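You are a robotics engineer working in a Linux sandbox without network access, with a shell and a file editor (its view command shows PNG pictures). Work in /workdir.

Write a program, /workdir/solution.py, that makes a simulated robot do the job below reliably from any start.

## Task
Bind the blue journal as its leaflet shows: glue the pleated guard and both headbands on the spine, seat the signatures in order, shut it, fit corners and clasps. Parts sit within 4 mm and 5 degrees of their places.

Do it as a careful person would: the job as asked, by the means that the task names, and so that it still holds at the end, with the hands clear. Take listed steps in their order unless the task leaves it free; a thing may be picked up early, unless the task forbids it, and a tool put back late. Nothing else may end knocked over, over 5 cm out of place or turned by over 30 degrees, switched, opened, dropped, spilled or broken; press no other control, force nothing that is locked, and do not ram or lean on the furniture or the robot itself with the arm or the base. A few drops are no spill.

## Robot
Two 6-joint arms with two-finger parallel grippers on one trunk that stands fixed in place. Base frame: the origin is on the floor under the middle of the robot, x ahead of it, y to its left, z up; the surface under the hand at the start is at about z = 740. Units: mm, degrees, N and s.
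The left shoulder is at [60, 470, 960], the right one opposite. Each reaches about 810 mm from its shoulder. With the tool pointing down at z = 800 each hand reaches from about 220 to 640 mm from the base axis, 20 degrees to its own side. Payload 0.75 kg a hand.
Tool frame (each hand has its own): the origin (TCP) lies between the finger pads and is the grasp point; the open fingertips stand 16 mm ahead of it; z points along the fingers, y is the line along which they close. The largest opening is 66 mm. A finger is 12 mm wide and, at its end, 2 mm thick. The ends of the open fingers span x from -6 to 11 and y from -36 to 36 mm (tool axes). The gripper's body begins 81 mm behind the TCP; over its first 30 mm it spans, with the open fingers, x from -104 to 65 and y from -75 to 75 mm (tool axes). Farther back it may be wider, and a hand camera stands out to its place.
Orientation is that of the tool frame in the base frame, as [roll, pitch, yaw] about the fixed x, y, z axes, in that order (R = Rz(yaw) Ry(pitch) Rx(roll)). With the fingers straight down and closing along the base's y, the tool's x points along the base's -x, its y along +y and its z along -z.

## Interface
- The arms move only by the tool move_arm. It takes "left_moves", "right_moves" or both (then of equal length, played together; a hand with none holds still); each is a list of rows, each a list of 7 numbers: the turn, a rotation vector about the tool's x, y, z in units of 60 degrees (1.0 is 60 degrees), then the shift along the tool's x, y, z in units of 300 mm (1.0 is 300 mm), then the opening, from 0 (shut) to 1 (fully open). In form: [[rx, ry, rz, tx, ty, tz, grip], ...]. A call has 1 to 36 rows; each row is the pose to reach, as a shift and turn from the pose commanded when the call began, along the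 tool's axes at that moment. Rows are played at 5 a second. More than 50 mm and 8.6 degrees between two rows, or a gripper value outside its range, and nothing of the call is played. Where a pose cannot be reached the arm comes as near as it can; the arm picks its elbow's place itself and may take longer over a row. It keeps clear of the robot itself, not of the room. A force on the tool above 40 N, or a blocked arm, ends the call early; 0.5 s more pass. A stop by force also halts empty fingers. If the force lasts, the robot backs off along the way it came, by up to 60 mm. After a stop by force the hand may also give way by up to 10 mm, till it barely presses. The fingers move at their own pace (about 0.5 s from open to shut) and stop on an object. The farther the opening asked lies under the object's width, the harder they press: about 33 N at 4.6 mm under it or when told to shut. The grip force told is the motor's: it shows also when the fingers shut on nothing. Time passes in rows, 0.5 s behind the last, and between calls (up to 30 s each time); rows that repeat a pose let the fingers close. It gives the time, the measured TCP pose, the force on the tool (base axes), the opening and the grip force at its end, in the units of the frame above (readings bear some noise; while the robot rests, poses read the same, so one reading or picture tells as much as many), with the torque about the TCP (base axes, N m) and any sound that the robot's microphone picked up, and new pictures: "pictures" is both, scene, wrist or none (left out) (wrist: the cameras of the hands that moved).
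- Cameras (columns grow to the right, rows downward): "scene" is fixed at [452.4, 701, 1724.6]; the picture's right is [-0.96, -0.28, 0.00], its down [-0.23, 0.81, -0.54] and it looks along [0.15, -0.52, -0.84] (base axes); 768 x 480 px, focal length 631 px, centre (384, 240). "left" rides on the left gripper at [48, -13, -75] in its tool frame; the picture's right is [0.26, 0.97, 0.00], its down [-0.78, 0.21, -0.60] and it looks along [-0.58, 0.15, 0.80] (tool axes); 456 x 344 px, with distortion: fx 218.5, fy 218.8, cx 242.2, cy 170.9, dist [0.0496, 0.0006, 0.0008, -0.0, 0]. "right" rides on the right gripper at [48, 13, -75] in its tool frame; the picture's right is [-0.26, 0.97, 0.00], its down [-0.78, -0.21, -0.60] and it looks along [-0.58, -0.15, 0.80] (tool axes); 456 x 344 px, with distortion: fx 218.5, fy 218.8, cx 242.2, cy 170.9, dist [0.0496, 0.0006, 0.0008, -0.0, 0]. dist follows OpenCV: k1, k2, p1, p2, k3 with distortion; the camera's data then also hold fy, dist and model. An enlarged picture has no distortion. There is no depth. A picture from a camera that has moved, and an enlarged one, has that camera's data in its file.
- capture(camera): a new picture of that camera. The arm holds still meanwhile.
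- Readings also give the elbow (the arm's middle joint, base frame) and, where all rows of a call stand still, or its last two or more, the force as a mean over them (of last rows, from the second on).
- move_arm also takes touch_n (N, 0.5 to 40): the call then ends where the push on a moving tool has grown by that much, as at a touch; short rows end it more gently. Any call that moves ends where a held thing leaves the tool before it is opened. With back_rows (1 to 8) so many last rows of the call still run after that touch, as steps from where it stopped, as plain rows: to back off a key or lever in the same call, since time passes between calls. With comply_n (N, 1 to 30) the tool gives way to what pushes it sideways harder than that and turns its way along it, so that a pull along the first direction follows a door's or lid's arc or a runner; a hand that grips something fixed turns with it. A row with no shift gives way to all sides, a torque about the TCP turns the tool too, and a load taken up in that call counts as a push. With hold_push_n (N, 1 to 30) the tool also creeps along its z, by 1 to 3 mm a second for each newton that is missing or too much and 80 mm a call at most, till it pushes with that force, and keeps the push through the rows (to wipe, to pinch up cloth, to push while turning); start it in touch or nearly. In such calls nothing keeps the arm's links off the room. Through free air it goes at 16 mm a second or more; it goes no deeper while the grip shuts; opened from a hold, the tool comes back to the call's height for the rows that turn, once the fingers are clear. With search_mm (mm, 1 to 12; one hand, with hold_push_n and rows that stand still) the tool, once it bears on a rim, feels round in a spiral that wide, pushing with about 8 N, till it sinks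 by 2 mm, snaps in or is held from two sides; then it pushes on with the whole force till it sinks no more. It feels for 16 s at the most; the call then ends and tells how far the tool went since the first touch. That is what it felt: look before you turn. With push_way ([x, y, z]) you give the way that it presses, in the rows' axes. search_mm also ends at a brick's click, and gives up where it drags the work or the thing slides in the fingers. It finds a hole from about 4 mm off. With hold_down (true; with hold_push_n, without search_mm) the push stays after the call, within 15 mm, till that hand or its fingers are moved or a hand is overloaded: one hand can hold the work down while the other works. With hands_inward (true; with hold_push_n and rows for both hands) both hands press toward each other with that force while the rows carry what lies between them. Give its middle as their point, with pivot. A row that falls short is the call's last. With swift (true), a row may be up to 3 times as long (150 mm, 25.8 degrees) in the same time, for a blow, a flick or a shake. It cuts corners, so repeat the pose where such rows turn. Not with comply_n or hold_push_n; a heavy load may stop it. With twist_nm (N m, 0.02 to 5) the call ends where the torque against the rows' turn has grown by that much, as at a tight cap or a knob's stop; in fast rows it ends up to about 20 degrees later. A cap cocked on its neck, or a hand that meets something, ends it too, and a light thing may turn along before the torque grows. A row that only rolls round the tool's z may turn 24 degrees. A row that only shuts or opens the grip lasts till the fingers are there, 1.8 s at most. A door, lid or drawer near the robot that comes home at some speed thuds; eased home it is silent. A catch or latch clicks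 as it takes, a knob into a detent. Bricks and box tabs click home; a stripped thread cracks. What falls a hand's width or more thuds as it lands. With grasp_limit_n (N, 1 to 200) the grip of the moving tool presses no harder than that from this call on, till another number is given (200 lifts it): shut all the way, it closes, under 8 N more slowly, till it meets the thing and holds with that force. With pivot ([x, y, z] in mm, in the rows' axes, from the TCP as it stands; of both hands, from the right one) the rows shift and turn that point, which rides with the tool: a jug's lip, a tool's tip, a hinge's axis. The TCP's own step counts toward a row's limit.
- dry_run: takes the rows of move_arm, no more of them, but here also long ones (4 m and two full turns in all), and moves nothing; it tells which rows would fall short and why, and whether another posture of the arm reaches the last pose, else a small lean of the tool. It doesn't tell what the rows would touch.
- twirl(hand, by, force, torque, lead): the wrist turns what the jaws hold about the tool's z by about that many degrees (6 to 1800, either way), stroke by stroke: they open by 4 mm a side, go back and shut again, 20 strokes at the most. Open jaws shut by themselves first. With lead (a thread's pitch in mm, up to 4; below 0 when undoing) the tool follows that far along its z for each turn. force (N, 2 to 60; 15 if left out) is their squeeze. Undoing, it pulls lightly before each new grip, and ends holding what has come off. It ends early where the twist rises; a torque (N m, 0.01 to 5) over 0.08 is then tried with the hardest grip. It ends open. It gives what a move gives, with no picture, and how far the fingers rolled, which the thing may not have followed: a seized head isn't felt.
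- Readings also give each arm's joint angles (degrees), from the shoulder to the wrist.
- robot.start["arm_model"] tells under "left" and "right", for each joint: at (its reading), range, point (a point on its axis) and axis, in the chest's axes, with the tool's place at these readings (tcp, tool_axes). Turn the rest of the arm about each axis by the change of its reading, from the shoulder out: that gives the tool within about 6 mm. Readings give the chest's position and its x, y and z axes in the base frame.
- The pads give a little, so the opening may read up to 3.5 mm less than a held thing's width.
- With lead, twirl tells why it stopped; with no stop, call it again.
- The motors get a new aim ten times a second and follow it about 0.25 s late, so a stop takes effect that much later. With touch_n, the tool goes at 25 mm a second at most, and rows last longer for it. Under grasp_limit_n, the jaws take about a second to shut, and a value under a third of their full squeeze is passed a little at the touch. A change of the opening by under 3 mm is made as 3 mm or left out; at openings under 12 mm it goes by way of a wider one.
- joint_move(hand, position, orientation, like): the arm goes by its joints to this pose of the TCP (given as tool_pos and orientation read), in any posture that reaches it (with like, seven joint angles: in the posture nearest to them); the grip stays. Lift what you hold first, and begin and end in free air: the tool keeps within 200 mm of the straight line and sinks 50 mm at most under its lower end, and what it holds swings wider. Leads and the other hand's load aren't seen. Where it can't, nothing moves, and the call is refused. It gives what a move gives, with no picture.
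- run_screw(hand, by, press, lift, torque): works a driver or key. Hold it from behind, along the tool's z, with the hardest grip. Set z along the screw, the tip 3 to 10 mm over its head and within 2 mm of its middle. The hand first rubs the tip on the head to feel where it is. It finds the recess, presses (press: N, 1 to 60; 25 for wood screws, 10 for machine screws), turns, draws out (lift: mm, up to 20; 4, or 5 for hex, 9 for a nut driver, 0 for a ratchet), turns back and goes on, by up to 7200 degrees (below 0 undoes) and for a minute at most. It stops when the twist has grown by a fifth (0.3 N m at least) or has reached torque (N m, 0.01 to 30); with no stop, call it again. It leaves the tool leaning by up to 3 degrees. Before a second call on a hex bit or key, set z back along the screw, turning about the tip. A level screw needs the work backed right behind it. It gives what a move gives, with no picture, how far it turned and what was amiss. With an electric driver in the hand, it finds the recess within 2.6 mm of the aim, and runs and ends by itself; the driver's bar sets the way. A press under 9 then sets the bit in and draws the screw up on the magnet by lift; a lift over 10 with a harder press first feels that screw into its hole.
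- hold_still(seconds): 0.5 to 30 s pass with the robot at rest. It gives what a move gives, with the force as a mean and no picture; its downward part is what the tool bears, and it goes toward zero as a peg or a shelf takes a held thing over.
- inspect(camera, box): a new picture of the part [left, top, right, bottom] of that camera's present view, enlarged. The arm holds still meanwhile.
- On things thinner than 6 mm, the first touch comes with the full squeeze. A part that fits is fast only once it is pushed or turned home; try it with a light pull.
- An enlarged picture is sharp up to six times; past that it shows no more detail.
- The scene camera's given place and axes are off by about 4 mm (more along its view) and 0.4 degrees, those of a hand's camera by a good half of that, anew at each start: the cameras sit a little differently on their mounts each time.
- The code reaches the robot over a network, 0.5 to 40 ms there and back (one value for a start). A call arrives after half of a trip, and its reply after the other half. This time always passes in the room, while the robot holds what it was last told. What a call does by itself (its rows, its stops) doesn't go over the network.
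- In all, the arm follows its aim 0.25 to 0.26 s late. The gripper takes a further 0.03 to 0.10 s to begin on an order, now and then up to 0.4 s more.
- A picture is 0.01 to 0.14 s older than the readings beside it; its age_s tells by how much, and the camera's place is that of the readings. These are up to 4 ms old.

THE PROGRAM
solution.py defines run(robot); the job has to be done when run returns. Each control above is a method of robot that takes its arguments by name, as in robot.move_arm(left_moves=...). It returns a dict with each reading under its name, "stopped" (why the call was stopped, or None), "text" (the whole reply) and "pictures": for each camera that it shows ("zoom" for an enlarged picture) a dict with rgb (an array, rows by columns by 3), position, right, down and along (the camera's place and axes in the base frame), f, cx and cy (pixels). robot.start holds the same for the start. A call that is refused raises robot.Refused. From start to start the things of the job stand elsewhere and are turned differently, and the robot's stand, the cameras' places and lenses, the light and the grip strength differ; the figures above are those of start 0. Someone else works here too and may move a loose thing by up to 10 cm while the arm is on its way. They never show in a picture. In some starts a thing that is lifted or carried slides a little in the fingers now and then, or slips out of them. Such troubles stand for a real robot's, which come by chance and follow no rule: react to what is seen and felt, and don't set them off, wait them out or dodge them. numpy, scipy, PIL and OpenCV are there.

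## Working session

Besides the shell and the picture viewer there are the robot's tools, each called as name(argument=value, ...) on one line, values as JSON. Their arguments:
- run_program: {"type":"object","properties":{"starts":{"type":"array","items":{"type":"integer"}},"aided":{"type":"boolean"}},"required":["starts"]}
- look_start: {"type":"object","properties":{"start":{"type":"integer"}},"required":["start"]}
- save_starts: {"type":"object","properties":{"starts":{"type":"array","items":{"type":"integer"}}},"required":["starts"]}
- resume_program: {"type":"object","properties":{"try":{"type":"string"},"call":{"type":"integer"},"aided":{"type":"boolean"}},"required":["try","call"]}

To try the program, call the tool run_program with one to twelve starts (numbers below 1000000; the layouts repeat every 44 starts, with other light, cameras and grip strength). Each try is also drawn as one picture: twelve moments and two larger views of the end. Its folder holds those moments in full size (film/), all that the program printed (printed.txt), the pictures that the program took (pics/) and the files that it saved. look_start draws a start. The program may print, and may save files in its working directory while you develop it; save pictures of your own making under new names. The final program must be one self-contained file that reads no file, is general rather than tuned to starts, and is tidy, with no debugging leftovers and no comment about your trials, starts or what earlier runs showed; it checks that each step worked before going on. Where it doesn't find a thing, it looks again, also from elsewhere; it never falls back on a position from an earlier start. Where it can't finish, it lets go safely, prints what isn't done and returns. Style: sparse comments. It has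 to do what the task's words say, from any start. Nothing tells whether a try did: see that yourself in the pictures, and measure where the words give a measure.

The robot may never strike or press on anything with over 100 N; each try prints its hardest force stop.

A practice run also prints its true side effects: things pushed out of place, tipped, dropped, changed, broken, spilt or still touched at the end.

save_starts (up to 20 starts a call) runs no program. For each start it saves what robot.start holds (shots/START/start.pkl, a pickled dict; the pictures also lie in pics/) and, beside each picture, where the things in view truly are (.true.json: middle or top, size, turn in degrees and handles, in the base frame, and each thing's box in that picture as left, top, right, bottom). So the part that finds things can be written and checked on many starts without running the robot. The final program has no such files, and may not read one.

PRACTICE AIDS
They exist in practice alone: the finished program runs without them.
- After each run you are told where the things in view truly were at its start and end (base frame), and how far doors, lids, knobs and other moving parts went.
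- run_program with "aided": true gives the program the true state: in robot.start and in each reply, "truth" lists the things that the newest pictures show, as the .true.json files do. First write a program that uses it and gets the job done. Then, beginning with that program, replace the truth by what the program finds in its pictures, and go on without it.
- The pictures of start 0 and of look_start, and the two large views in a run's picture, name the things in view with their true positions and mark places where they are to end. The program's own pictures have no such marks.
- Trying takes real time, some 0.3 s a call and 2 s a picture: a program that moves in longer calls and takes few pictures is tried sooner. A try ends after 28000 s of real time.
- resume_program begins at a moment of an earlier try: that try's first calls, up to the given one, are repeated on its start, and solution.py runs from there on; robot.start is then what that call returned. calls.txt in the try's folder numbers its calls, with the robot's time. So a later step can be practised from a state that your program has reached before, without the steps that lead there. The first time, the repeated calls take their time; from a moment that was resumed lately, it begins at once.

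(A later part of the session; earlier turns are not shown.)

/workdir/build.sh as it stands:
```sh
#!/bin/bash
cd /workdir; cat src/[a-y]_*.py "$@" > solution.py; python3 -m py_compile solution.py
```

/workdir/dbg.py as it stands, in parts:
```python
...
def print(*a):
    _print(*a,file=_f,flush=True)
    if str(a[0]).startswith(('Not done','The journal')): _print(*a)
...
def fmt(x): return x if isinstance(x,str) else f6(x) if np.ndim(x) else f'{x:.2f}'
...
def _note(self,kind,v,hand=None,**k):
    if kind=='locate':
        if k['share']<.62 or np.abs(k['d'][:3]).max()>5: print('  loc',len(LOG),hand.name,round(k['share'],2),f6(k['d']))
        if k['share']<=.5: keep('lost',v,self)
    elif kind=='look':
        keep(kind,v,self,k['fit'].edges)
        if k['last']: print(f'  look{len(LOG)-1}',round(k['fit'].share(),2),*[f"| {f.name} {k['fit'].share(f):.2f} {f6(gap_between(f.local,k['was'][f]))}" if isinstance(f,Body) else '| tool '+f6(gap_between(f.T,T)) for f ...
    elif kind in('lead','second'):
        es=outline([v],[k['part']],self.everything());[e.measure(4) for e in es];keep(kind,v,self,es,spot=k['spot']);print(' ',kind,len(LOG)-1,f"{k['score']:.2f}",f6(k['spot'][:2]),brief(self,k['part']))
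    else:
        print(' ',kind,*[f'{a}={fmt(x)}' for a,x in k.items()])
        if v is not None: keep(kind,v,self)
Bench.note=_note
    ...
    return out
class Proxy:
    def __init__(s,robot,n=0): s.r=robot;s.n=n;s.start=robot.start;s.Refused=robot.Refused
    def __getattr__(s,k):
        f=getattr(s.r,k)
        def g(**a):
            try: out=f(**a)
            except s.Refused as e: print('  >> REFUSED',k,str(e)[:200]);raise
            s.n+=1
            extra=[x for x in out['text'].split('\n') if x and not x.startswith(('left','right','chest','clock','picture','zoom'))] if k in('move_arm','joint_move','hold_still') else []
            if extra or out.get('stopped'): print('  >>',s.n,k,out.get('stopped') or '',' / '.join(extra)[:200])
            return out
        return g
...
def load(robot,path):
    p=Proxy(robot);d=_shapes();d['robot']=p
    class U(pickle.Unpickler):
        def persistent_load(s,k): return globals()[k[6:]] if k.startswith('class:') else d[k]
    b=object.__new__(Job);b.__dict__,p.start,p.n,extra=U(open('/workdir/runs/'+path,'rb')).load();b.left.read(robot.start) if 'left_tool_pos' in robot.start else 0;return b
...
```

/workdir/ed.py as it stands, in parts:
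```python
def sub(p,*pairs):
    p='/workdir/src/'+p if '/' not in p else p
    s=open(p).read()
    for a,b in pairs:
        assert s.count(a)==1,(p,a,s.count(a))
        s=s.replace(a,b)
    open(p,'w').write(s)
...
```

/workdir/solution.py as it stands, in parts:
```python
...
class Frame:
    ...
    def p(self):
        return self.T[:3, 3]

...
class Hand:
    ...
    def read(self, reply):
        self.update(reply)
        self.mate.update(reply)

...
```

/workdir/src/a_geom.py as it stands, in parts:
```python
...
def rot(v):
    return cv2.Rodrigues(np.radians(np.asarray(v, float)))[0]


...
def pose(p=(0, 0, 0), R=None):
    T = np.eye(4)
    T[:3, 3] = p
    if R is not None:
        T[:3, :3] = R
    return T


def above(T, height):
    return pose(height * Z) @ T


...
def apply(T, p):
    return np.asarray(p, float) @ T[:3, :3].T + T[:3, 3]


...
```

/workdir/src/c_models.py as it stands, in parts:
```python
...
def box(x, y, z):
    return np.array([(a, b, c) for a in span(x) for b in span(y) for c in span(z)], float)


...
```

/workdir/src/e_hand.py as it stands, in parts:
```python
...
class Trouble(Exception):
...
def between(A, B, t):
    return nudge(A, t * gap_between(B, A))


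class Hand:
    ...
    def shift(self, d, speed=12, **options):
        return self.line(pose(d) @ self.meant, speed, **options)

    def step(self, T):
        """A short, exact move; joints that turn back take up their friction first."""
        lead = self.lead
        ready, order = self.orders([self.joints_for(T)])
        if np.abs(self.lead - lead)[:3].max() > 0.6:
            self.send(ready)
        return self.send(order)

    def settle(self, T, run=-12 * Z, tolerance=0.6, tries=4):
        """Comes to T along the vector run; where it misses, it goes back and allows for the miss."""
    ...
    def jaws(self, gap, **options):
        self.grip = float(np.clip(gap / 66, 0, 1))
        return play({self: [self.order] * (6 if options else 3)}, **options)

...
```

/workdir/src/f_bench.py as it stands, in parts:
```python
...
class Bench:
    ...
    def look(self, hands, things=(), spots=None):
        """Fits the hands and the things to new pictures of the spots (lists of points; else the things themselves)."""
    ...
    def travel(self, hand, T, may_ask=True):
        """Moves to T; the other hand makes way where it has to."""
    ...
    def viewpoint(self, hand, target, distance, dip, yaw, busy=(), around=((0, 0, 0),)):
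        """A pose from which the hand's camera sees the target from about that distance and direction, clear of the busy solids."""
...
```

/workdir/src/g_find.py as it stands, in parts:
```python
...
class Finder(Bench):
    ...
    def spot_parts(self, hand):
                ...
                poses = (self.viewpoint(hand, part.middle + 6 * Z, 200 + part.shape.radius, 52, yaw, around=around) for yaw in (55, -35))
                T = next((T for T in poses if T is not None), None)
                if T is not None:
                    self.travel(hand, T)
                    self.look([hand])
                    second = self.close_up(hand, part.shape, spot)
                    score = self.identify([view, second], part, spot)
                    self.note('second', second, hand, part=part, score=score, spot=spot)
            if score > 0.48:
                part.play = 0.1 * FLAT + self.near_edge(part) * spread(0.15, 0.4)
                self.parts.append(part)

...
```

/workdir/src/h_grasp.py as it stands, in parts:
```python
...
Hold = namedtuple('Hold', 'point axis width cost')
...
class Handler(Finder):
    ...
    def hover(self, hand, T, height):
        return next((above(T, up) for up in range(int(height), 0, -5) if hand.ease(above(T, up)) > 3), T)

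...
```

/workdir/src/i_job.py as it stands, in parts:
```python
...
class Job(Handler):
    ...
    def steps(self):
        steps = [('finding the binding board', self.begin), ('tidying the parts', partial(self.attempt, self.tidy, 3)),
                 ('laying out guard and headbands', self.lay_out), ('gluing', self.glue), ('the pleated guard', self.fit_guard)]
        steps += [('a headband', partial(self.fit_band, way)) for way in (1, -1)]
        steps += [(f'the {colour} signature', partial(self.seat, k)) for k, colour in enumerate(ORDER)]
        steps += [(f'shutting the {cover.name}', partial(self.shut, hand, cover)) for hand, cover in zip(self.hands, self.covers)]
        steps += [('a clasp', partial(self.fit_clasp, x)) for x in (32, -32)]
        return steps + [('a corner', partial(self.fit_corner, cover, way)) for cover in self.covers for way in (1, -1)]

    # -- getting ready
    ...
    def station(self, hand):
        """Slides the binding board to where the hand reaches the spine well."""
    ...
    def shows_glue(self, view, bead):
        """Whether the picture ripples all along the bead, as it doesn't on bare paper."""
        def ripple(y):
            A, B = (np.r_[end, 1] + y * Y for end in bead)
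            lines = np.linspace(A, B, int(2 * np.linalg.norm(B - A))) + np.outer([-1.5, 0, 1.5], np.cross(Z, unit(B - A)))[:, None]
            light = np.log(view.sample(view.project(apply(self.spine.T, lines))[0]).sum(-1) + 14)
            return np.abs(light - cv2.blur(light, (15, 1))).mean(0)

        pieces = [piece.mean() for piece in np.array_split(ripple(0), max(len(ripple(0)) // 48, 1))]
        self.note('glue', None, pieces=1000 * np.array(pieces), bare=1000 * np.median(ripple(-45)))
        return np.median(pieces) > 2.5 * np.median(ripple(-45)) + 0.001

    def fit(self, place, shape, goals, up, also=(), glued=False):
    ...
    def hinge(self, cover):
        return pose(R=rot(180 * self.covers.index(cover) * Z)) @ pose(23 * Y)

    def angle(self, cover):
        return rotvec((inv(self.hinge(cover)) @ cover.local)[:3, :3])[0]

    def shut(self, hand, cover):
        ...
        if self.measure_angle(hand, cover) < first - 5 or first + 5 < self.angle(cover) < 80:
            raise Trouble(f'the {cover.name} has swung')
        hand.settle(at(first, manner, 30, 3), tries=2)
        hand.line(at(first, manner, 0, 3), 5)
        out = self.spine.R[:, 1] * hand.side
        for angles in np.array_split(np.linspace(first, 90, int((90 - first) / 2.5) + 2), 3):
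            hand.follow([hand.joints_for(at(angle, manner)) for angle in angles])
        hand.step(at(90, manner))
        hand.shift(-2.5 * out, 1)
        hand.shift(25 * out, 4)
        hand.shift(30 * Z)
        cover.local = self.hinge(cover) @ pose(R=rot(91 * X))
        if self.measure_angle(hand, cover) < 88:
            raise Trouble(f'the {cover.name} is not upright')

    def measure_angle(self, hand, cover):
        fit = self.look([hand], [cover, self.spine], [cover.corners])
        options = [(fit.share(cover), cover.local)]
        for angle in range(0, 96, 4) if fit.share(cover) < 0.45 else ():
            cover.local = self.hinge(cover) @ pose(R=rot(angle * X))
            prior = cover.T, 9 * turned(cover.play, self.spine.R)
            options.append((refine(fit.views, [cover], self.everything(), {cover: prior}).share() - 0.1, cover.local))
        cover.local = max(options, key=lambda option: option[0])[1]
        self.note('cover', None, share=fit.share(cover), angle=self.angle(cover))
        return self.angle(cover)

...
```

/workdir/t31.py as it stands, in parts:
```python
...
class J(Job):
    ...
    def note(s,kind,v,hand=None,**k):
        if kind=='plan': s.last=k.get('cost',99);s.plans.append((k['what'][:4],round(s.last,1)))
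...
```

```bash
cd /workdir; for s in 3 13; do echo S$s; d=$(ls -d runs/*_start$s | tail -1); sed -n '/== 12/,/== 16/p' $d/log.txt | sed -E 's/\| tool \[[^]]*\]//g; s/\| clasp [0-9.]+ \[[^]]*\]//; s/\[[-0-9.]+ [-0-9.]+ [-0-9.]+ ([-0-9.]+) -?0.0 -?0.0\]/\1/g' | grep -v plan | cut -c1-150; done
```

```text
S3
== 12 shutting the front board call 619 clock 730 cpu 75
  shut manner=[0.0 0.0 40.0 0.0] cost=2.48
  look177 0.81  | front board 0.84 -0.1 | case 0.81 [-0.1 -0.2 0.0 0.0 -0.0 0.1]
  cover share=0.84 angle=-0.15
  look179 0.85  | front board 0.84 -0.0 | case 0.85 0.0
  cover share=0.84 angle=90.98
== 13 shutting the back board call 639 clock 764 cpu 77
  look180 0.78 
  look182 0.81 
  look183 0.75 
  look185 0.72 
  drag miss=0.0 p=[435.5 -55.1 774.0]
  shut manner=[0.0 0.0 35.0 180.0] cost=2.45
  look187 0.77  | back board 0.77 0.2 | case 0.76 -0.0
  cover share=0.77 angle=-0.21
  look189 0.84  | back board 0.86 -0.4 | case 0.84 [-0.1 -0.1 -0.0 -0.0 0.0 0.2]
  cover share=0.86 angle=91.39
== 14 a clasp call 690 clock 842 cpu 80
  look191 0.85  
  look193 0.84  
  take miss=[0.2 -0.4 0.2 -0.1 -0.1 0.0] end=[-0.2 -0.0 0.0 -0.0 -0.1 0.2] up=16.00 gap=57.70
  look197 0.77    | case 0.77 [0.4 0.1 -0.0 0.0 0.0 -0.2] | front board 0.78 -1.0 | back board 0.77 -0.7
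  look201 0.76    | case 0.75 0.0 | front board 0.70 -1.0 | back board 0.80 -1.0
  bring miss=[0.3 -0.4 -0.6 -0.1 -0.2 0.1]
  lower miss=[0.6 0.3 -0.4 0.2 -0.4 -0.2]
  look205 0.75    | case 0.75 0.0 | front board 0.72 -0.9 | back board 0.79 0.1
  fitted what=clasp share=0.79 mm=0.74 degrees=0.71
== 15 a clasp call 738 clock 900 cpu 85
  look207 0.82  
  look209 0.85  
  take miss=[0.5 0.2 -0.3 0.1 -0.1 -0.0] end=[-0.1 0.3 0.5 0.0 -0.2 0.1] up=16.00 gap=57.70
  look213 0.78    | case 0.79 0.0 | front board 0.78 -0.0 | back board 0.80 -0.0
  look217 0.76    | case 0.76 [-0.1 1.4 0.0 0.0 -0.0 -0.1] | front board 0.76 0.9 | back board 0.77 0.9
  bring miss=-0.1
  lower miss=[0.9 0.6 -0.1 -0.0 -0.1 -0.4]
  look221 0.76    | case 0.76 0.0 | front board 0.76 -0.3 | back board 0.74 -0.1
  fitted what=clasp share=0.83 mm=1.12 degrees=1.04
== 16 a corner call 793 clock 972 cpu 89
S13
== 12 shutting the front board call 609 clock 686 cpu 74
  shut manner=[0.0 0.0 40.0 0.0] cost=3.11
  look181 0.8  | front board 0.81 -0.1 | case 0.80 -0.0
  cover share=0.81 angle=-0.07
  look183 0.83  | front board 0.83 -0.2 | case 0.84 0.0
  cover share=0.83 angle=90.81
== 13 shutting the back board call 629 clock 720 cpu 76
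  shut manner=[0.0 0.0 35.0 180.0] cost=2.92
  look185 0.79  | back board 0.79 0.0 | case 0.78 [0.3 -0.0 0.0 -0.0 -0.0 -0.2]
  cover share=0.79 angle=-0.04
  look187 0.85  | back board 0.86 0.2 | case 0.85 [-0.2 0.0 0.0 -0.0 0.0 0.1]
  cover share=0.86 angle=90.83
== 14 a clasp call 649 clock 756 cpu 78
  look189 0.84  
  look191 0.87  
  take miss=[0.0 -0.2 -0.3 0.0 0.3 0.0] end=[0.7 -0.3 0.2 -0.0 0.1 0.1] up=16.00 gap=57.70
  look195 0.79    | case 0.80 [0.3 0.8 -0.0 0.0 -0.0 -0.1] | front board 0.81 0.0 | back board 0.79 0.3
  look199 0.78    | case 0.79 0.0 | front board 0.78 -0.3 | back board 0.79 -0.3
  bring miss=[-0.1 -0.0 -0.8 -0.2 -0.1 0.1]
  lower miss=[-0.1 -0.0 0.4 0.3 -0.0 0.3]
  look203 0.76    | case 0.76 0.0 | front board 0.78 -0.4 | back board 0.74 -0.3
  fitted what=clasp share=0.76 mm=0.55 degrees=1.01
== 15 a clasp call 705 clock 824 cpu 85
  look205 0.84  
  look207 0.83  
  take miss=[-0.2 -0.1 -0.4 -0.0 0.2 0.2] end=[0.4 0.4 0.2 0.1 0.1 -0.1] up=16.00 gap=57.70
  look211 0.8    | case 0.80 [0.1 1.0 -0.0 0.0 -0.0 -0.1] | front board 0.82 0.5 | back board 0.81 0.5
  look215 0.78    | case 0.77 0.0 | front board 0.78 0.1 | back board 0.81 0.1
  bring miss=[0.1 0.4 -1.0 0.1 -0.1 0.0]
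  >> 744 move_arm stopped in row 7 (right hand): the force on the tool changed by as much as was asked; the commanded pose now lies on the row's line,
  lower miss=[-0.0 0.8 0.6 -0.0 -0.1 0.4]
  look219 0.78    | case 0.78 0.0 | front board 0.78 -0.9 | back board 0.79 -0.4
  fitted what=clasp share=0.79 mm=0.47 degrees=1.14
== 16 a corner call 752 clock 886 cpu 90
```

```bash
cd /workdir; ls start0/pics shots/3 shots/3/pics; python3 -c "
import json
d=json.load(open('shots/3/pics/000_scene.true.json'))
d=d if isinstance(d,list) else d.get('things',d)
for t in d:
    if any(k in t['name'] for k in ('clasp','board','case')): print(t)
"
```

```text
shots/3:
pics
start.pkl

shots/3/pics:
000_left.json
000_left.png
000_left.true.json
000_right.json
000_right.png
000_right.true.json
000_scene.json
000_scene.png
000_scene.true.json

start0/pics:
000_left.json
000_left.png
000_right.json
000_right.png
000_scene.json
000_scene.png
{'name': 'brass clasp', 'centre': [457.0, -185.0, 760.0], 'size': [60.0, 16.0, 24.0], 'yaw': -86.0, 'tilt': 0, 'foot_top_z': [748.0, 772.0], 'box': [380, 325, 399, 362]}
{'name': 'brass clasp', 'centre': [407.0, -185.0, 760.0], 'size': [60.0, 16.0, 24.0], 'yaw': -95.0, 'tilt': 0, 'foot_top_z': [748.0, 772.0], 'box': [352, 329, 364, 366]}
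{'name': 'case back board', 'centre': [552.0, -64.0, 772.0], 'handles': [[552.0, -116.0, 772.0]], 'moves': 'turns', 'axis': [-1.0, 0.0, 0.0], 'pivot': [552.0, -8.0, 774.0], 'now': -0.0, 'shut_open': [90.0, 0.0], 'box': [378, 257, 488, 309]}
{'name': 'case front board', 'centre': [552.0, 94.0, 772.0], 'handles': [[552.0, 146.0, 772.0]], 'moves': 'turns', 'axis': [1.0, 0.0, 0.0], 'pivot': [552.0, 38.0, 774.0], 'now': -0.0, 'shut_open': [90.0, 0.0], 'box': [366, 213, 462, 252]}
```

View /workdir/start0/pics/000_scene.png

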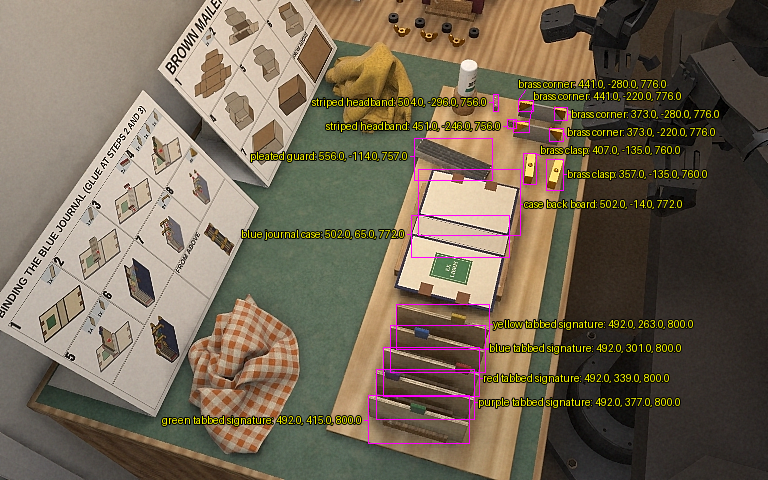

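```bash
cd /workdir; cat show.py | head -30; python3 show.py 3 '^(19[89]|20[01]):' 2
```

```text
import sys,pickle,glob,re
exec(open('/workdir/dev.py').read())
d=sys.argv[1] if '/' in sys.argv[1] else sorted(glob.glob(f'/workdir/runs/*_start{sys.argv[1]}'))[-1]
raw=sys.argv[2].startswith('!')
L=[l for l in pickle.load(open(d+'/log.pkl','rb')) if re.search(sys.argv[2].lstrip('!'),l['name'])]
a=sys.argv[4].split(':') if len(sys.argv)>4 else ['','']
L=L[slice(*[int(x) if x else None for x in a])];cols=int(sys.argv[3]) if len(sys.argv)>3 else 3
ims=[];w=min(1300//cols,650)
for l in L:
    im=cv2.imdecode(l['pic']['jpg'] if raw or l.get('shown') is None else l['shown'],1);im=cv2.resize(im,(w,int(w*im.shape[0]/im.shape[1])),interpolation=cv2.INTER_AREA);cv2.putText(im,l['name'],(3,14),0,.5,(0,0,0),3);cv2.putText(im,l['name'],(3,14),0,.5,(255,255,0),1);ims.append(im)
sheet(ims,cols);print(d,len(ims))
/workdir/runs/033_start3 4
```

View /workdir/v/m.png

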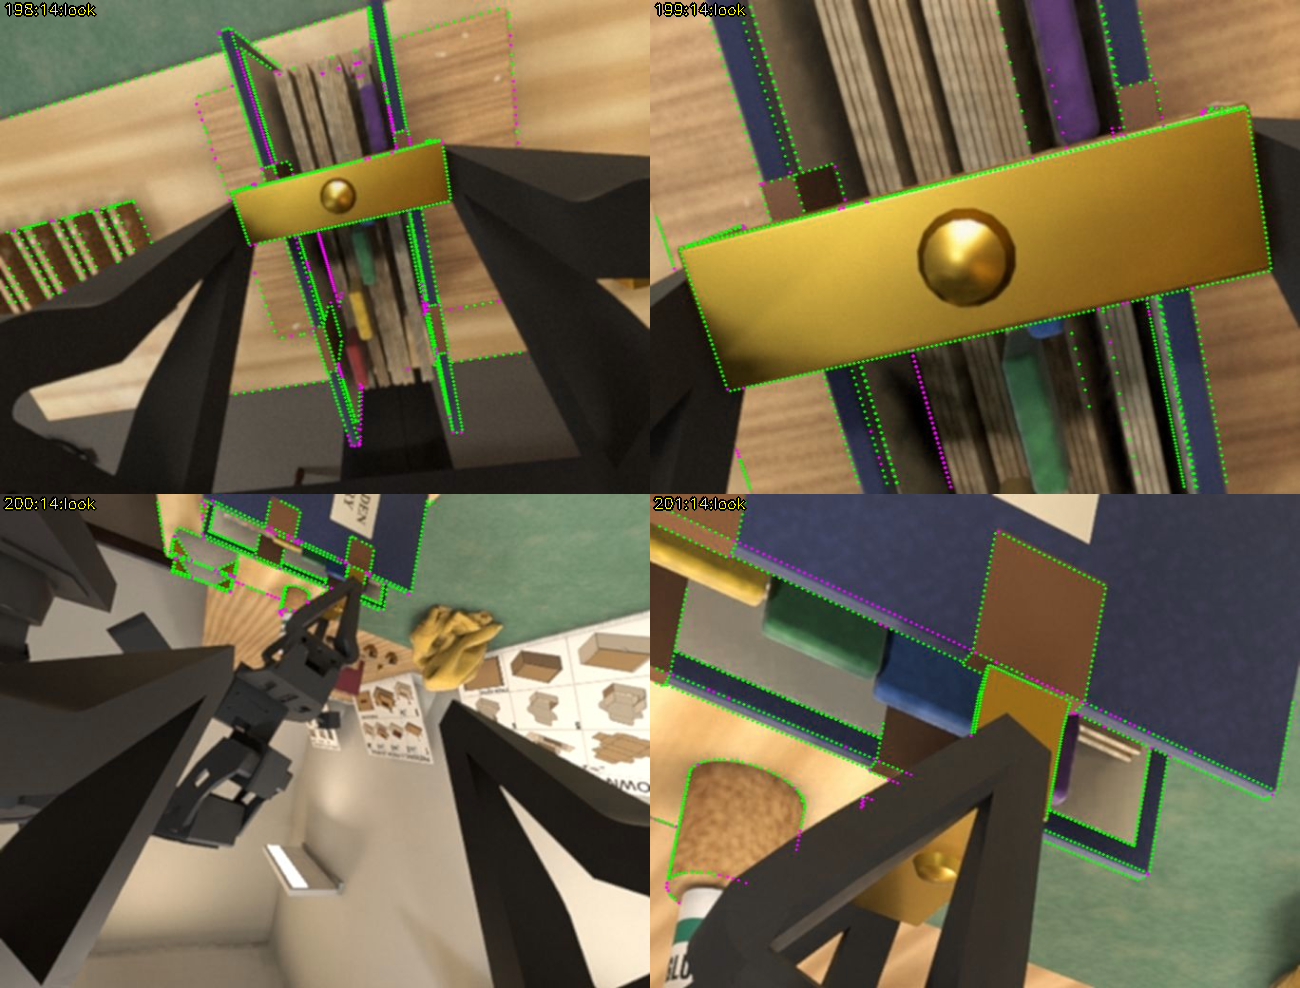

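```bash
cd /workdir; cat ed.py; cat > /tmp/p.py <<'EOF'
from ed import *
sub('src/i_job.py',
("""        steps += [('a clasp', partial(self.fit_clasp, x)) for x in (32, -32)]
        return steps + [('a corner', partial(self.fit_corner, cover, way)) for cover in self.covers for way in (1, -1)]
""","""        steps += [('squaring the boards', partial(self.square, 0.8))]
        steps += [('a clasp', partial(self.fit_clasp, x)) for x in (32, -32)]
        steps += [('a corner', partial(self.fit_corner, cover, way)) for cover in self.covers for way in (1, -1)]
        return steps + [('the last check of the boards', partial(self.square, 1.3))]
"""),
("""        def ripple(y):
            A, B = (np.r_[end, 1] + y * Y for end in bead)
""","""        def ripple(ends):
            A, B = (np.r_[end, 1] for end in ends)
"""),
("""        pieces = [piece.mean() for piece in np.array_split(ripple(0), max(len(ripple(0)) // 48, 1))]
        self.note('glue', None, pieces=1000 * np.array(pieces), bare=1000 * np.median(ripple(-45)))
        return np.median(pieces) > 2.5 * np.median(ripple(-45)) + 0.001
""","""        along, bare = ripple(bead), np.median(ripple(((-65, -45), (65, -45))))
        pieces = [piece.mean() for piece in np.array_split(along, max(len(along) // 48, 1))]
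        self.note('glue', None, pieces=1000 * np.array(pieces), bare=1000 * bare)
        return np.median(pieces) > 2.5 * bare + 0.001
"""),
("""        hand.shift(-2.5 * out, 1)
""",""),
("""pose(R=rot(91 * X))
        if self.measure_angle(hand, cover) < 88:
""","""pose(R=rot(89 * X))
        cover.cov = 4 * cover.play
        if self.measure_angle(hand, cover) < 86:
"""),
("""    def measure_angle(self""","""    def square(self, tolerance):
        \"\"\"Looks at the journal from its end; a board that leans is set upright between the fingers.\"\"\"
        hand = self.right
        self.station(hand)
        for last in (False, False, True):
            T = self.viewpoint(hand, apply(self.spine.T, [-85, 0, 50]), 190, 45, 0)
            if T is None:
                raise Trouble('the end of the journal cannot be seen')
            self.travel(hand, T)
            for body in [self.spine] + self.covers:
                body.cov = body.cov + 3 * body.play
            self.look([hand], [self.spine] + self.covers, [apply(self.spine.T, box((-85, -60), 35, (-6, 116)))])
            self.note('square', None, angles=[self.angle(cover) for cover in self.covers])
            leaning = [cover for cover in self.covers if abs(self.angle(cover) - 90) > tolerance]
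            if not leaning or last:
                break
            for cover in leaning:
                self.set_upright(hand, cover)
        if min(map(self.angle, self.covers)) < 88:
            raise Trouble('the boards do not stay upright')

    def set_upright(self, hand, cover):
        upright = self.hinge(cover) @ pose(R=rot(90 * X))
        plan = self.plan(hand, cover, [self.spine.T @ upright], [Hold((x, 108, -2), Z, 4, abs(x) / 20) for x in (0, 8, -8)])
        if plan.grip is None:
            raise Trouble(f'there is no way to take the {cover.name}')
        hand.jaws(plan.grip.opening)
        self.travel(hand, self.hover(hand, cover.T @ plan.grip.pose, 35))
        self.look([hand], [cover])
        T = self.spine.T @ upright @ plan.grip.pose
        hand.settle(above(between(T, cover.T @ plan.grip.pose, 0.5), 12), tries=2)
        hand.step(between(T, cover.T @ plan.grip.pose, 0.5))
        hand.step(T)
        hand.jaws(4.5)
        hand.jaws(12)
        hand.shift(30 * Z, 8)
        cover.local = upright

    def measure_angle(self"""))
sub('src/g_find.py',("score > 0.48","score > 0.43"))
sub('dbg.py',("""            s.n+=1
""","""            s.n+=1
            for t in out.get('truth',[]):
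                if 'pivot' in t:
                    o=TRUE.get(t['name']);TRUE[t['name']]=t
                    if o and t['name']=='case front board' and np.abs(np.subtract(o['pivot'],t['pivot'])).max()>4 and not DRAG[0]: print('  >> CASE MOVED',s.n,k,o['pivot'],t['pivot'])
"""),
("class Proxy:","""TRUE={};DRAG=[0];_drag=Job.drag
def _dragging(b,g):
    DRAG[0]=1
    try: _drag(b,g)
    finally: DRAG[0]=0;TRUE.clear()
Job.drag=_dragging
class Proxy:"""),
("""        print(' ',kind,*[f'{a}={fmt(x)}' for a,x in k.items()])
""","""        print(' ',kind,*[f'{a}={fmt(x)}' for a,x in k.items()],*(['true',[TRUE[n]['now'] for n in sorted(TRUE)[::-1]]] if TRUE and int(TAG[0])>11 and kind in('cover','square','fitted') else []))
"""))
EOF
python3 /tmp/p.py && ./build.sh dbg.py
```

```text
def sub(p,*pairs):
    p='/workdir/src/'+p if '/' not in p else p
    s=open(p).read()
    for a,b in pairs:
        assert s.count(a)==1,(p,a,s.count(a))
        s=s.replace(a,b)
    open(p,'w').write(s)
def cut(p,a,b,new):
    p='/workdir/src/'+p if '/' not in p else p
    s=open(p).read();i=s.index(a);j=s.index(b,i) if b else len(s)
    open(p,'w').write(s[:i]+new+s[j:])
Traceback (most recent call last):
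  File "/tmp/p.py", line 71, in <module>
    sub('dbg.py',("""            s.n+=1
    ~~~^^^^^^^^^^^^^^^^^^^^^^^^^^^^^^^^
    ""","""            s.n+=1
    ^^^^^^^^^^^^^^^^^^^^^^^^^
    ...<13 lines>...
    ""","""        print(' ',kind,*[f'{a}={fmt(x)}' for a,x in k.items()],*(['true',[TRUE[n]['now'] for n in sorted(TRUE)[::-1]]] if TRUE and int(TAG[0])>11 and kind in('cover','square','fitted') else []))
    ^^^^^^^^^^^^^^^^^^^^^^^^^^^^^^^^^^^^^^^^^^^^^^^^^^^^^^^^^^^^^^^^^^^^^^^^^^^^^^^^^^^^^^^^^^^^^^^^^^^^^^^^^^^^^^^^^^^^^^^^^^^^^^^^^^^^^^^^^^^^^^^^^^^^^^^^^^^^^^^^^^^^^^^^^^^^^^^^^^^^^^^^^^^^^^^^^^^^^^^^^
    """))
    ^^^^^
  File "/workdir/ed.py", line 3, in sub
    s=open(p).read()
      ~~~~^^^
FileNotFoundError: [Errno 2] No such file or directory: '/workdir/src/dbg.py'
```

```bash
cd /workdir; python3 - <<'EOF'
s=open('/tmp/p.py').read()
s="from ed import *\n"+s[s.index("sub('dbg.py'"):].replace("sub('dbg.py'","sub('./dbg.py'")
exec(s)
EOF
./build.sh dbg.py; grep -c square solution.py
```

```text
7
```

run_program(starts=[1,2,4,9,14,17], aided=true)

```text
start 1: the program ran to its end; ended at 1422 s after 1125 calls; force stops 0; side effects: none; picture: runs/034_start1/film.png
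truly, at the start (base frame, mm): pleated guard middle [527.0, -120.0, 757.0], turned -88.0 degrees; striped headband middle [472.0, -336.0, 753.0], turned 83.0 degrees; striped headband middle [511.0, -335.0, 753.0], turned -99.0 degrees; red tabbed signature middle [492.0, 339.0, 800.0], turned -90.0 degrees; yellow tabbed signature middle [492.0, 263.0, 800.0], turned -90.0 degrees; green tabbed signature middle [492.0, 415.0, 800.0], turned -90.0 degrees; blue tabbed signature middle [492.0, 301.0, 800.0], turned -90.0 degrees; purple tabbed signature middle [492.0, 377.0, 800.0], turned -90.0 degrees; brass corner middle [441.0, -220.0, 776.0], turned -90.0 degrees; brass corner middle [373.0, -220.0, 776.0], turned 90.0 degrees; brass corner middle [441.0, -280.0, 776.0], turned -90.0 degrees; brass corner middle [373.0, -280.0, 776.0], turned 90.0 degrees; brass clasp middle [407.0, -135.0, 760.0], turned -86.0 degrees; brass clasp middle [357.0, -135.0, 760.0], turned -95.0 degrees; case front board middle [502.0, 144.0, 772.0], turned to -0.0 degrees (shut 90.0, open 0.0); blue journal case middle [502.0, 65.0, 772.0], turned -90.0 degrees
truly, at the end (base frame, mm): pleated guard middle [501.0, 63.0, 784.0], turned -87.0 degrees; striped headband middle [420.0, 59.0, 782.0], turned -87.0 degrees; red tabbed signature middle [500.0, 77.0, 830.0], turned -87.0 degrees; yellow tabbed signature middle [500.0, 70.0, 830.0], turned -87.0 degrees; green tabbed signature middle [500.0, 64.0, 830.0], turned -87.0 degrees; blue tabbed signature middle [500.0, 58.0, 830.0], turned -87.0 degrees; purple tabbed signature middle [501.0, 48.0, 830.0], turned -87.0 degrees; brass corner middle [426.0, 84.0, 874.0], turned 93.0 degrees; brass corner middle [576.0, 92.0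, 874.0], turned -87.0 degrees; brass corner middle [429.0, 35.0, 874.0], turned 93.0 degrees; brass corner middle [578.0, 42.0, 874.0], turned -87.0 degrees; brass clasp middle [471.0, 61.0, 879.0], turned 93.0 degrees; brass clasp middle [534.0, 65.0, 879.0], turned 93.0 degrees; nozzle glue bottle middle [568.0, -269.0, 813.0], turned -90.0 degrees; case front board middle [501.0, 89.0, 830.0], turned to 90.5 degrees (shut 90.0, open 0.0); case back board middle [503.0, 39.0, 830.0], turned to 89.6 degrees (shut 90.0, open 0.0)
truly, parts that move: case front board turns from 90 (shut) to 0 (open) degrees: -0 at the start, -0 to 90.5 on the way, 90.5 at the end; case back board turns from 90 (shut) to 0 (open) degrees: -0 at the start, -0 to 90.5 on the way, 89.6 at the end
The journal is bound.

start 2: the program ran to its end; ended at 338 s after 300 calls; force stops 2, the hardest at 40 N; side effects: guard is still touched; picture: runs/034_start2/film.png
truly, at the start (base frame, mm): pleated guard middle [336.0, -61.0, 757.0], turned -177.0 degrees; striped headband middle [630.0, -282.0, 754.0], turned 166.0 degrees; striped headband middle [510.0, -234.0, 756.0], turned 59.0 degrees; red tabbed signature middle [492.0, 289.0, 800.0], turned -90.0 degrees; yellow tabbed signature middle [492.0, 213.0, 800.0], turned -90.0 degrees; green tabbed signature middle [492.0, 365.0, 800.0], turned -90.0 degrees; blue tabbed signature middle [492.0, 251.0, 800.0], turned -90.0 degrees; purple tabbed signature middle [492.0, 327.0, 800.0], turned -90.0 degrees; brass corner middle [441.0, -270.0, 776.0], turned -90.0 degrees; brass corner middle [373.0, -270.0, 776.0], turned 90.0 degrees; brass corner middle [441.0, -330.0, 776.0], turned -90.0 degrees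; brass corner middle [373.0, -330.0, 776.0], turned 90.0 degrees; brass clasp middle [407.0, -185.0, 760.0], turned -86.0 degrees; brass clasp middle [357.0, -185.0, 760.0], turned -95.0 degrees; case back board middle [502.0, -64.0, 772.0], turned to -0.0 degrees (shut 90.0, open 0.0); blue journal case middle [502.0, 15.0, 772.0], turned -90.0 degrees
truly, at the end (base frame, mm): pleated guard middle [222.0, -229.0, 1014.0], turned 144.0 degrees; striped headband middle [602.0, -215.0, 756.0], turned -120.0 degrees; striped headband middle [510.0, -234.0, 756.0], turned 59.0 degrees; red tabbed signature middle [492.0, 289.0, 800.0], turned -90.0 degrees; yellow tabbed signature middle [492.0, 213.0, 800.0], turned -90.0 degrees; green tabbed signature middle [492.0, 365.0, 800.0], turned -90.0 degrees; blue tabbed signature middle [492.0, 251.0, 800.0], turned -90.0 degrees; purple tabbed signature middle [492.0, 327.0, 800.0], turned -90.0 degrees; brass corner middle [442.0, -270.0, 776.0], turned -90.0 degrees; brass corner middle [373.0, -270.0, 776.0], turned 90.0 degrees; brass corner middle [441.0, -330.0, 776.0], turned -90.0 degrees; brass corner middle [372.0, -331.0, 776.0], turned 90.0 degrees; brass clasp middle [407.0, -185.0, 760.0], turned -86.0 degrees; brass clasp middle [357.0, -185.0, 760.0], turned -95.0 degrees; case front board middle [502.0, 94.0, 772.0], turned to -0.0 degrees (shut 90.0, open 0.0); nozzle glue bottle middle [567.0, -320.0, 813.0], turned -90.0 degrees
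truly, parts that move: case back board turns from 90 (shut) to 0 (open) degrees: -0 at the start, -0 to -0 on the way, -0 at the end; case front board turns from 90 (shut) to 0 (open) degrees: -0 at the start, -0 to -0 on the way, -0 at the end
Not done: laying out guard and headbands; gluing; the pleated guard; a headband; a headband; the red signature; the yellow signature; the green signature; the blue signature; the purple signature; shutting the front board; shutting the back board; squaring the boards; a clasp; a clasp; a corner; a corner; a corner; a corner; the last check of the boards

start 4: the program ran to its end; ended at 1235 s after 1030 calls; force stops 0; side effects: none; picture: runs/034_start4/film.png
truly, at the start (base frame, mm): pleated guard middle [527.0, -70.0, 757.0], turned -88.0 degrees; striped headband middle [499.0, -185.0, 756.0], turned 135.0 degrees; striped headband middle [534.0, -141.0, 756.0], turned -148.0 degrees; red tabbed signature middle [492.0, 389.0, 800.0], turned -90.0 degrees; yellow tabbed signature middle [492.0, 313.0, 800.0], turned -90.0 degrees; green tabbed signature middle [492.0, 465.0, 800.0], turned -90.0 degrees; blue tabbed signature middle [492.0, 351.0, 800.0], turned -90.0 degrees; purple tabbed signature middle [492.0, 427.0, 800.0], turned -90.0 degrees; brass corner middle [441.0, -170.0, 776.0], turned -90.0 degrees; brass corner middle [373.0, -170.0, 776.0], turned 90.0 degrees; brass corner middle [441.0, -230.0, 776.0], turned -90.0 degrees; brass corner middle [373.0, -230.0, 776.0], turned 90.0 degrees; brass clasp middle [407.0, -85.0, 760.0], turned -86.0 degrees; brass clasp middle [345.0, -103.0, 756.0], turned -27.0 degrees; case front board middle [502.0, 194.0, 772.0], turned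 to -0.0 degrees (shut 90.0, open 0.0); case back board middle [502.0, 36.0, 772.0], turned to -0.0 degrees (shut 90.0, open 0.0)
truly, at the end (base frame, mm): pleated guard middle [504.0, 118.0, 784.0], turned -89.0 degrees; striped headband middle [420.0, 115.0, 782.0], turned 92.0 degrees; red tabbed signature middle [504.0, 135.0, 830.0], turned -89.0 degrees; yellow tabbed signature middle [504.0, 128.0, 830.0], turned -89.0 degrees; green tabbed signature middle [503.0, 120.0, 830.0], turned -89.0 degrees; blue tabbed signature middle [504.0, 111.0, 830.0], turned -89.0 degrees; purple tabbed signature middle [503.0, 102.0, 830.0], turned -89.0 degrees; brass corner middle [427.0, 142.0, 874.0], turned 92.0 degrees; brass corner middle [577.0, 146.0, 874.0], turned -88.0 degrees; brass corner middle [429.0, 92.0, 874.0], turned 92.0 degrees; brass corner middle [578.0, 96.0, 874.0], turned -88.0 degrees; brass clasp middle [535.0, 120.0, 879.0], turned 92.0 degrees; brass clasp middle [471.0, 118.0, 879.0], turned -88.0 degrees; nozzle glue bottle middle [569.0, -216.0, 813.0], turned -90.0 degrees; black collar middle [595.0, -465.0, 746.0], turned -90.0 degrees; wing nut middle [627.0, -420.0, 751.0], turned -10.0 degrees
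truly, parts that move: case front board turns from 90 (shut) to 0 (open) degrees: -0 at the start, -0 to 89.6 on the way, 89.4 at the end; case back board turns from 90 (shut) to 0 (open) degrees: -0 at the start, -0 to 92 on the way, 90.2 at the end
The journal is bound.

start 9: the program ran to its end; ended at 464 s after 321 calls; force stops 0; side effects: none; picture: runs/034_start9/film.png
truly, at the start (base frame, mm): pleated guard middle [477.0, -70.0, 757.0], turned -88.0 degrees; striped headband middle [594.0, -148.0, 744.0], turned -126.0 degrees; striped headband middle [459.0, -204.0, 756.0], turned 90.0 degrees; red tabbed signature middle [442.0, 389.0, 800.0], turned -90.0 degrees; yellow tabbed signature middle [442.0, 313.0, 800.0], turned -90.0 degrees; green tabbed signature middle [442.0, 465.0, 800.0], turned -90.0 degrees; blue tabbed signature middle [442.0, 351.0, 800.0], turned -90.0 degrees; purple tabbed signature middle [442.0, 427.0, 800.0], turned -90.0 degrees; brass corner middle [391.0, -170.0, 776.0], turned -90.0 degrees; brass corner middle [323.0, -170.0, 776.0], turned 90.0 degrees; brass corner middle [391.0, -230.0, 776.0], turned -90.0 degrees; brass corner middle [323.0, -230.0, 776.0], turned 90.0 degrees; brass clasp middle [357.0, -85.0, 760.0], turned -86.0 degrees; brass clasp middle [307.0, -85.0, 760.0], turned -95.0 degrees; case back board middle [452.0, 36.0, 772.0], turned to -0.0 degrees (shut 90.0, open 0.0); case front board middle [452.0, 194.0, 772.0], turned to -0.0 degrees (shut 90.0, open 0.0)
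truly, at the end (base frame, mm): pleated guard middle [479.0, -71.0, 757.0], turned -88.0 degrees; striped headband middle [594.0, -148.0, 744.0], turned -126.0 degrees; striped headband middle [463.0, -156.0, 756.0], turned 90.0 degrees; red tabbed signature middle [443.0, 386.0, 800.0], turned -90.0 degrees; yellow tabbed signature middle [443.0, 310.0, 800.0], turned -90.0 degrees; green tabbed signature middle [445.0, 461.0, 800.0], turned -90.0 degrees; blue tabbed signature middle [443.0, 348.0, 800.0], turned -90.0 degrees; purple tabbed signature middle [443.0, 423.0, 800.0], turned -90.0 degrees; brass corner middle [393.0, -171.0, 776.0], turned -90.0 degrees; brass corner middle [324.0, -171.0, 776.0], turned 90.0 degrees; brass corner middle [393.0, -231.0, 776.0], turned -90.0 degrees; brass corner middle [324.0, -231.0, 776.0], turned 90.0 degrees; brass clasp middle [359.0, -86.0, 760.0], turned -86.0 degrees; brass clasp middle [323.0, -115.0, 760.0], turned 91.0 degrees; nozzle glue bottle middle [519.0, -221.0, 813.0], turned -90.0 degrees; case front board middle [453.0, 193.0, 772.0], turned to -0.0 degrees (shut 90.0, open 0.0)
truly, parts that move: case back board turns from 90 (shut) to 0 (open) degrees: -0 at the start, -0 to -0 on the way, -0 at the end; case front board turns from 90 (shut) to 0 (open) degrees: -0 at the start, -0 to -0 on the way, -0 at the end
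Not done: laying out guard and headbands; gluing; the pleated guard; a headband; a headband; the red signature; the yellow signature; the green signature; the blue signature; the purple signature; shutting the front board; shutting the back board; squaring the boards; a clasp; a clasp; a corner; a corner; a corner; a corner; the last check of the boards

start 14: the program ran to its end; ended at 1101 s after 937 calls; force stops 0; side effects: none; picture: runs/034_start14/film.png
truly, at the start (base frame, mm): pleated guard middle [477.0, -70.0, 757.0], turned -88.0 degrees; striped headband middle [332.0, -253.0, 756.0], turned -174.0 degrees; striped headband middle [419.0, -295.0, 744.0], turned -33.0 degrees; red tabbed signature middle [442.0, 389.0, 800.0], turned -90.0 degrees; yellow tabbed signature middle [442.0, 313.0, 800.0], turned -90.0 degrees; green tabbed signature middle [442.0, 465.0, 800.0], turned -90.0 degrees; blue tabbed signature middle [442.0, 351.0, 800.0], turned -90.0 degrees; purple tabbed signature middle [442.0, 427.0, 800.0], turned -90.0 degrees; brass corner middle [391.0, -170.0, 776.0], turned -90.0 degrees; brass corner middle [323.0, -170.0, 776.0], turned 90.0 degrees; brass corner middle [391.0, -230.0, 776.0], turned -90.0 degrees; brass corner middle [323.0, -230.0, 776.0], turned 90.0 degrees; brass clasp middle [357.0, -85.0, 760.0], turned -86.0 degrees; brass clasp middle [307.0, -85.0, 760.0], turned -95.0 degrees; case back board middle [452.0, 36.0, 772.0], turned to -0.0 degrees (shut 90.0, open 0.0); blue journal case middle [452.0, 115.0, 772.0], turned -90.0 degrees
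truly, at the end (base frame, mm): pleated guard middle [455.0, 121.0, 784.0], turned -85.0 degrees; striped headband middle [536.0, 127.0, 782.0], turned 94.0 degrees; striped headband middle [347.0, 114.0, 752.0], turned 88.0 degrees; red tabbed signature middle [454.0, 135.0, 830.0], turned -85.0 degrees; yellow tabbed signature middle [455.0, 128.0, 830.0], turned -85.0 degrees; green tabbed signature middle [455.0, 120.0, 830.0], turned -85.0 degrees; blue tabbed signature middle [455.0, 113.0, 830.0], turned -85.0 degrees; purple tabbed signature middle [454.0, 106.0, 836.0], turned -85.0 degrees; brass corner middle [394.0, -171.0, 776.0], turned -90.0 degrees; brass corner middle [325.0, -171.0, 776.0], turned 90.0 degrees; brass corner middle [394.0, -231.0, 776.0], turned -90.0 degrees; brass corner middle [325.0, -231.0, 776.0], turned 90.0 degrees; brass clasp middle [359.0, -86.0, 760.0], turned -86.0 degrees; brass clasp middle [309.0, -87.0, 760.0], turned -95.0 degrees; nozzle glue bottle middle [519.0, -221.0, 813.0], turned -90.0 degrees; case front board middle [447.0, 200.0, 772.0], turned to 0.0 degrees (shut 90.0, open 0.0)
truly, parts that move: case back board turns from 90 (shut) to 0 (open) degrees: -0 at the start, -0.3 to 0.2 on the way, 0 at the end; case front board turns from 90 (shut) to 0 (open) degrees: -0 at the start, -0 to -0 on the way, 0 at the end
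Not done: the purple signature; shutting the front board; shutting the back board; squaring the boards; a clasp; a clasp; a corner; a corner; a corner; a corner; the last check of the boards; the headband is not quite in its place

start 17: the program ran to its end; ended at 1702 s after 1432 calls; force stops 0; side effects: none; picture: runs/034_start17/film.png
truly, at the start (base frame, mm): pleated guard middle [362.0, -33.0, 757.0], turned 166.0 degrees; striped headband middle [344.0, -301.0, 756.0], turned -161.0 degrees; striped headband middle [627.0, -236.0, 755.0], turned 180.0 degrees; red tabbed signature middle [492.0, 289.0, 800.0], turned -90.0 degrees; yellow tabbed signature middle [492.0, 213.0, 800.0], turned -90.0 degrees; green tabbed signature middle [492.0, 365.0, 800.0], turned -90.0 degrees; blue tabbed signature middle [492.0, 251.0, 800.0], turned -90.0 degrees; purple tabbed signature middle [492.0, 327.0, 800.0], turned -90.0 degrees; brass corner middle [441.0, -270.0, 776.0], turned -90.0 degrees; brass corner middle [373.0, -270.0, 776.0], turned 90.0 degrees; brass corner middle [441.0, -330.0, 776.0], turned -90.0 degrees; brass corner middle [373.0, -330.0, 776.0], turned 90.0 degrees; brass clasp middle [530.0, -178.0, 760.0], turned 164.0 degrees; brass clasp middle [357.0, -185.0, 760.0], turned -95.0 degrees; case front board middle [502.0, 94.0, 772.0], turned to -0.0 degrees (shut 90.0, open 0.0); blue journal case middle [502.0, 15.0, 772.0], turned -90.0 degrees
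truly, at the end (base frame, mm): pleated guard middle [503.0, 16.0, 784.0], turned -89.0 degrees; striped headband middle [423.0, 15.0, 782.0], turned 91.0 degrees; red tabbed signature middle [502.0, 30.0, 830.0], turned -89.0 degrees; yellow tabbed signature middle [503.0, 22.0, 830.0], turned -89.0 degrees; green tabbed signature middle [503.0, 15.0, 830.0], turned -89.0 degrees; blue tabbed signature middle [503.0, 8.0, 830.0], turned -89.0 degrees; purple tabbed signature middle [504.0, 1.0, 830.0], turned -89.0 degrees; brass corner middle [443.0, -269.0, 776.0], turned -90.0 degrees; brass corner middle [374.0, -269.0, 776.0], turned 90.0 degrees; brass corner middle [443.0, -329.0, 776.0], turned -90.0 degrees; brass corner middle [374.0, -329.0, 776.0], turned 90.0 degrees; brass clasp middle [512.0, -185.0, 760.0], turned 60.0 degrees; brass clasp middle [378.0, -224.0, 760.0], turned -94.0 degrees; case front board middle [501.0, 45.0, 830.0], turned to 87.1 degrees (shut 90.0, open 0.0); nozzle glue bottle middle [568.0, -319.0, 813.0], turned -90.0 degrees
truly, parts that move: case front board turns from 90 (shut) to 0 (open) degrees: -0 at the start, -0 to 89.7 on the way, 87.1 at the end; case back board turns from 90 (shut) to 0 (open) degrees: -0 at the start, -0 to 89.5 on the way, 87.6 at the end
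Not done: a clasp; a clasp; a corner; a corner; a corner; a corner; the last check of the boards
```

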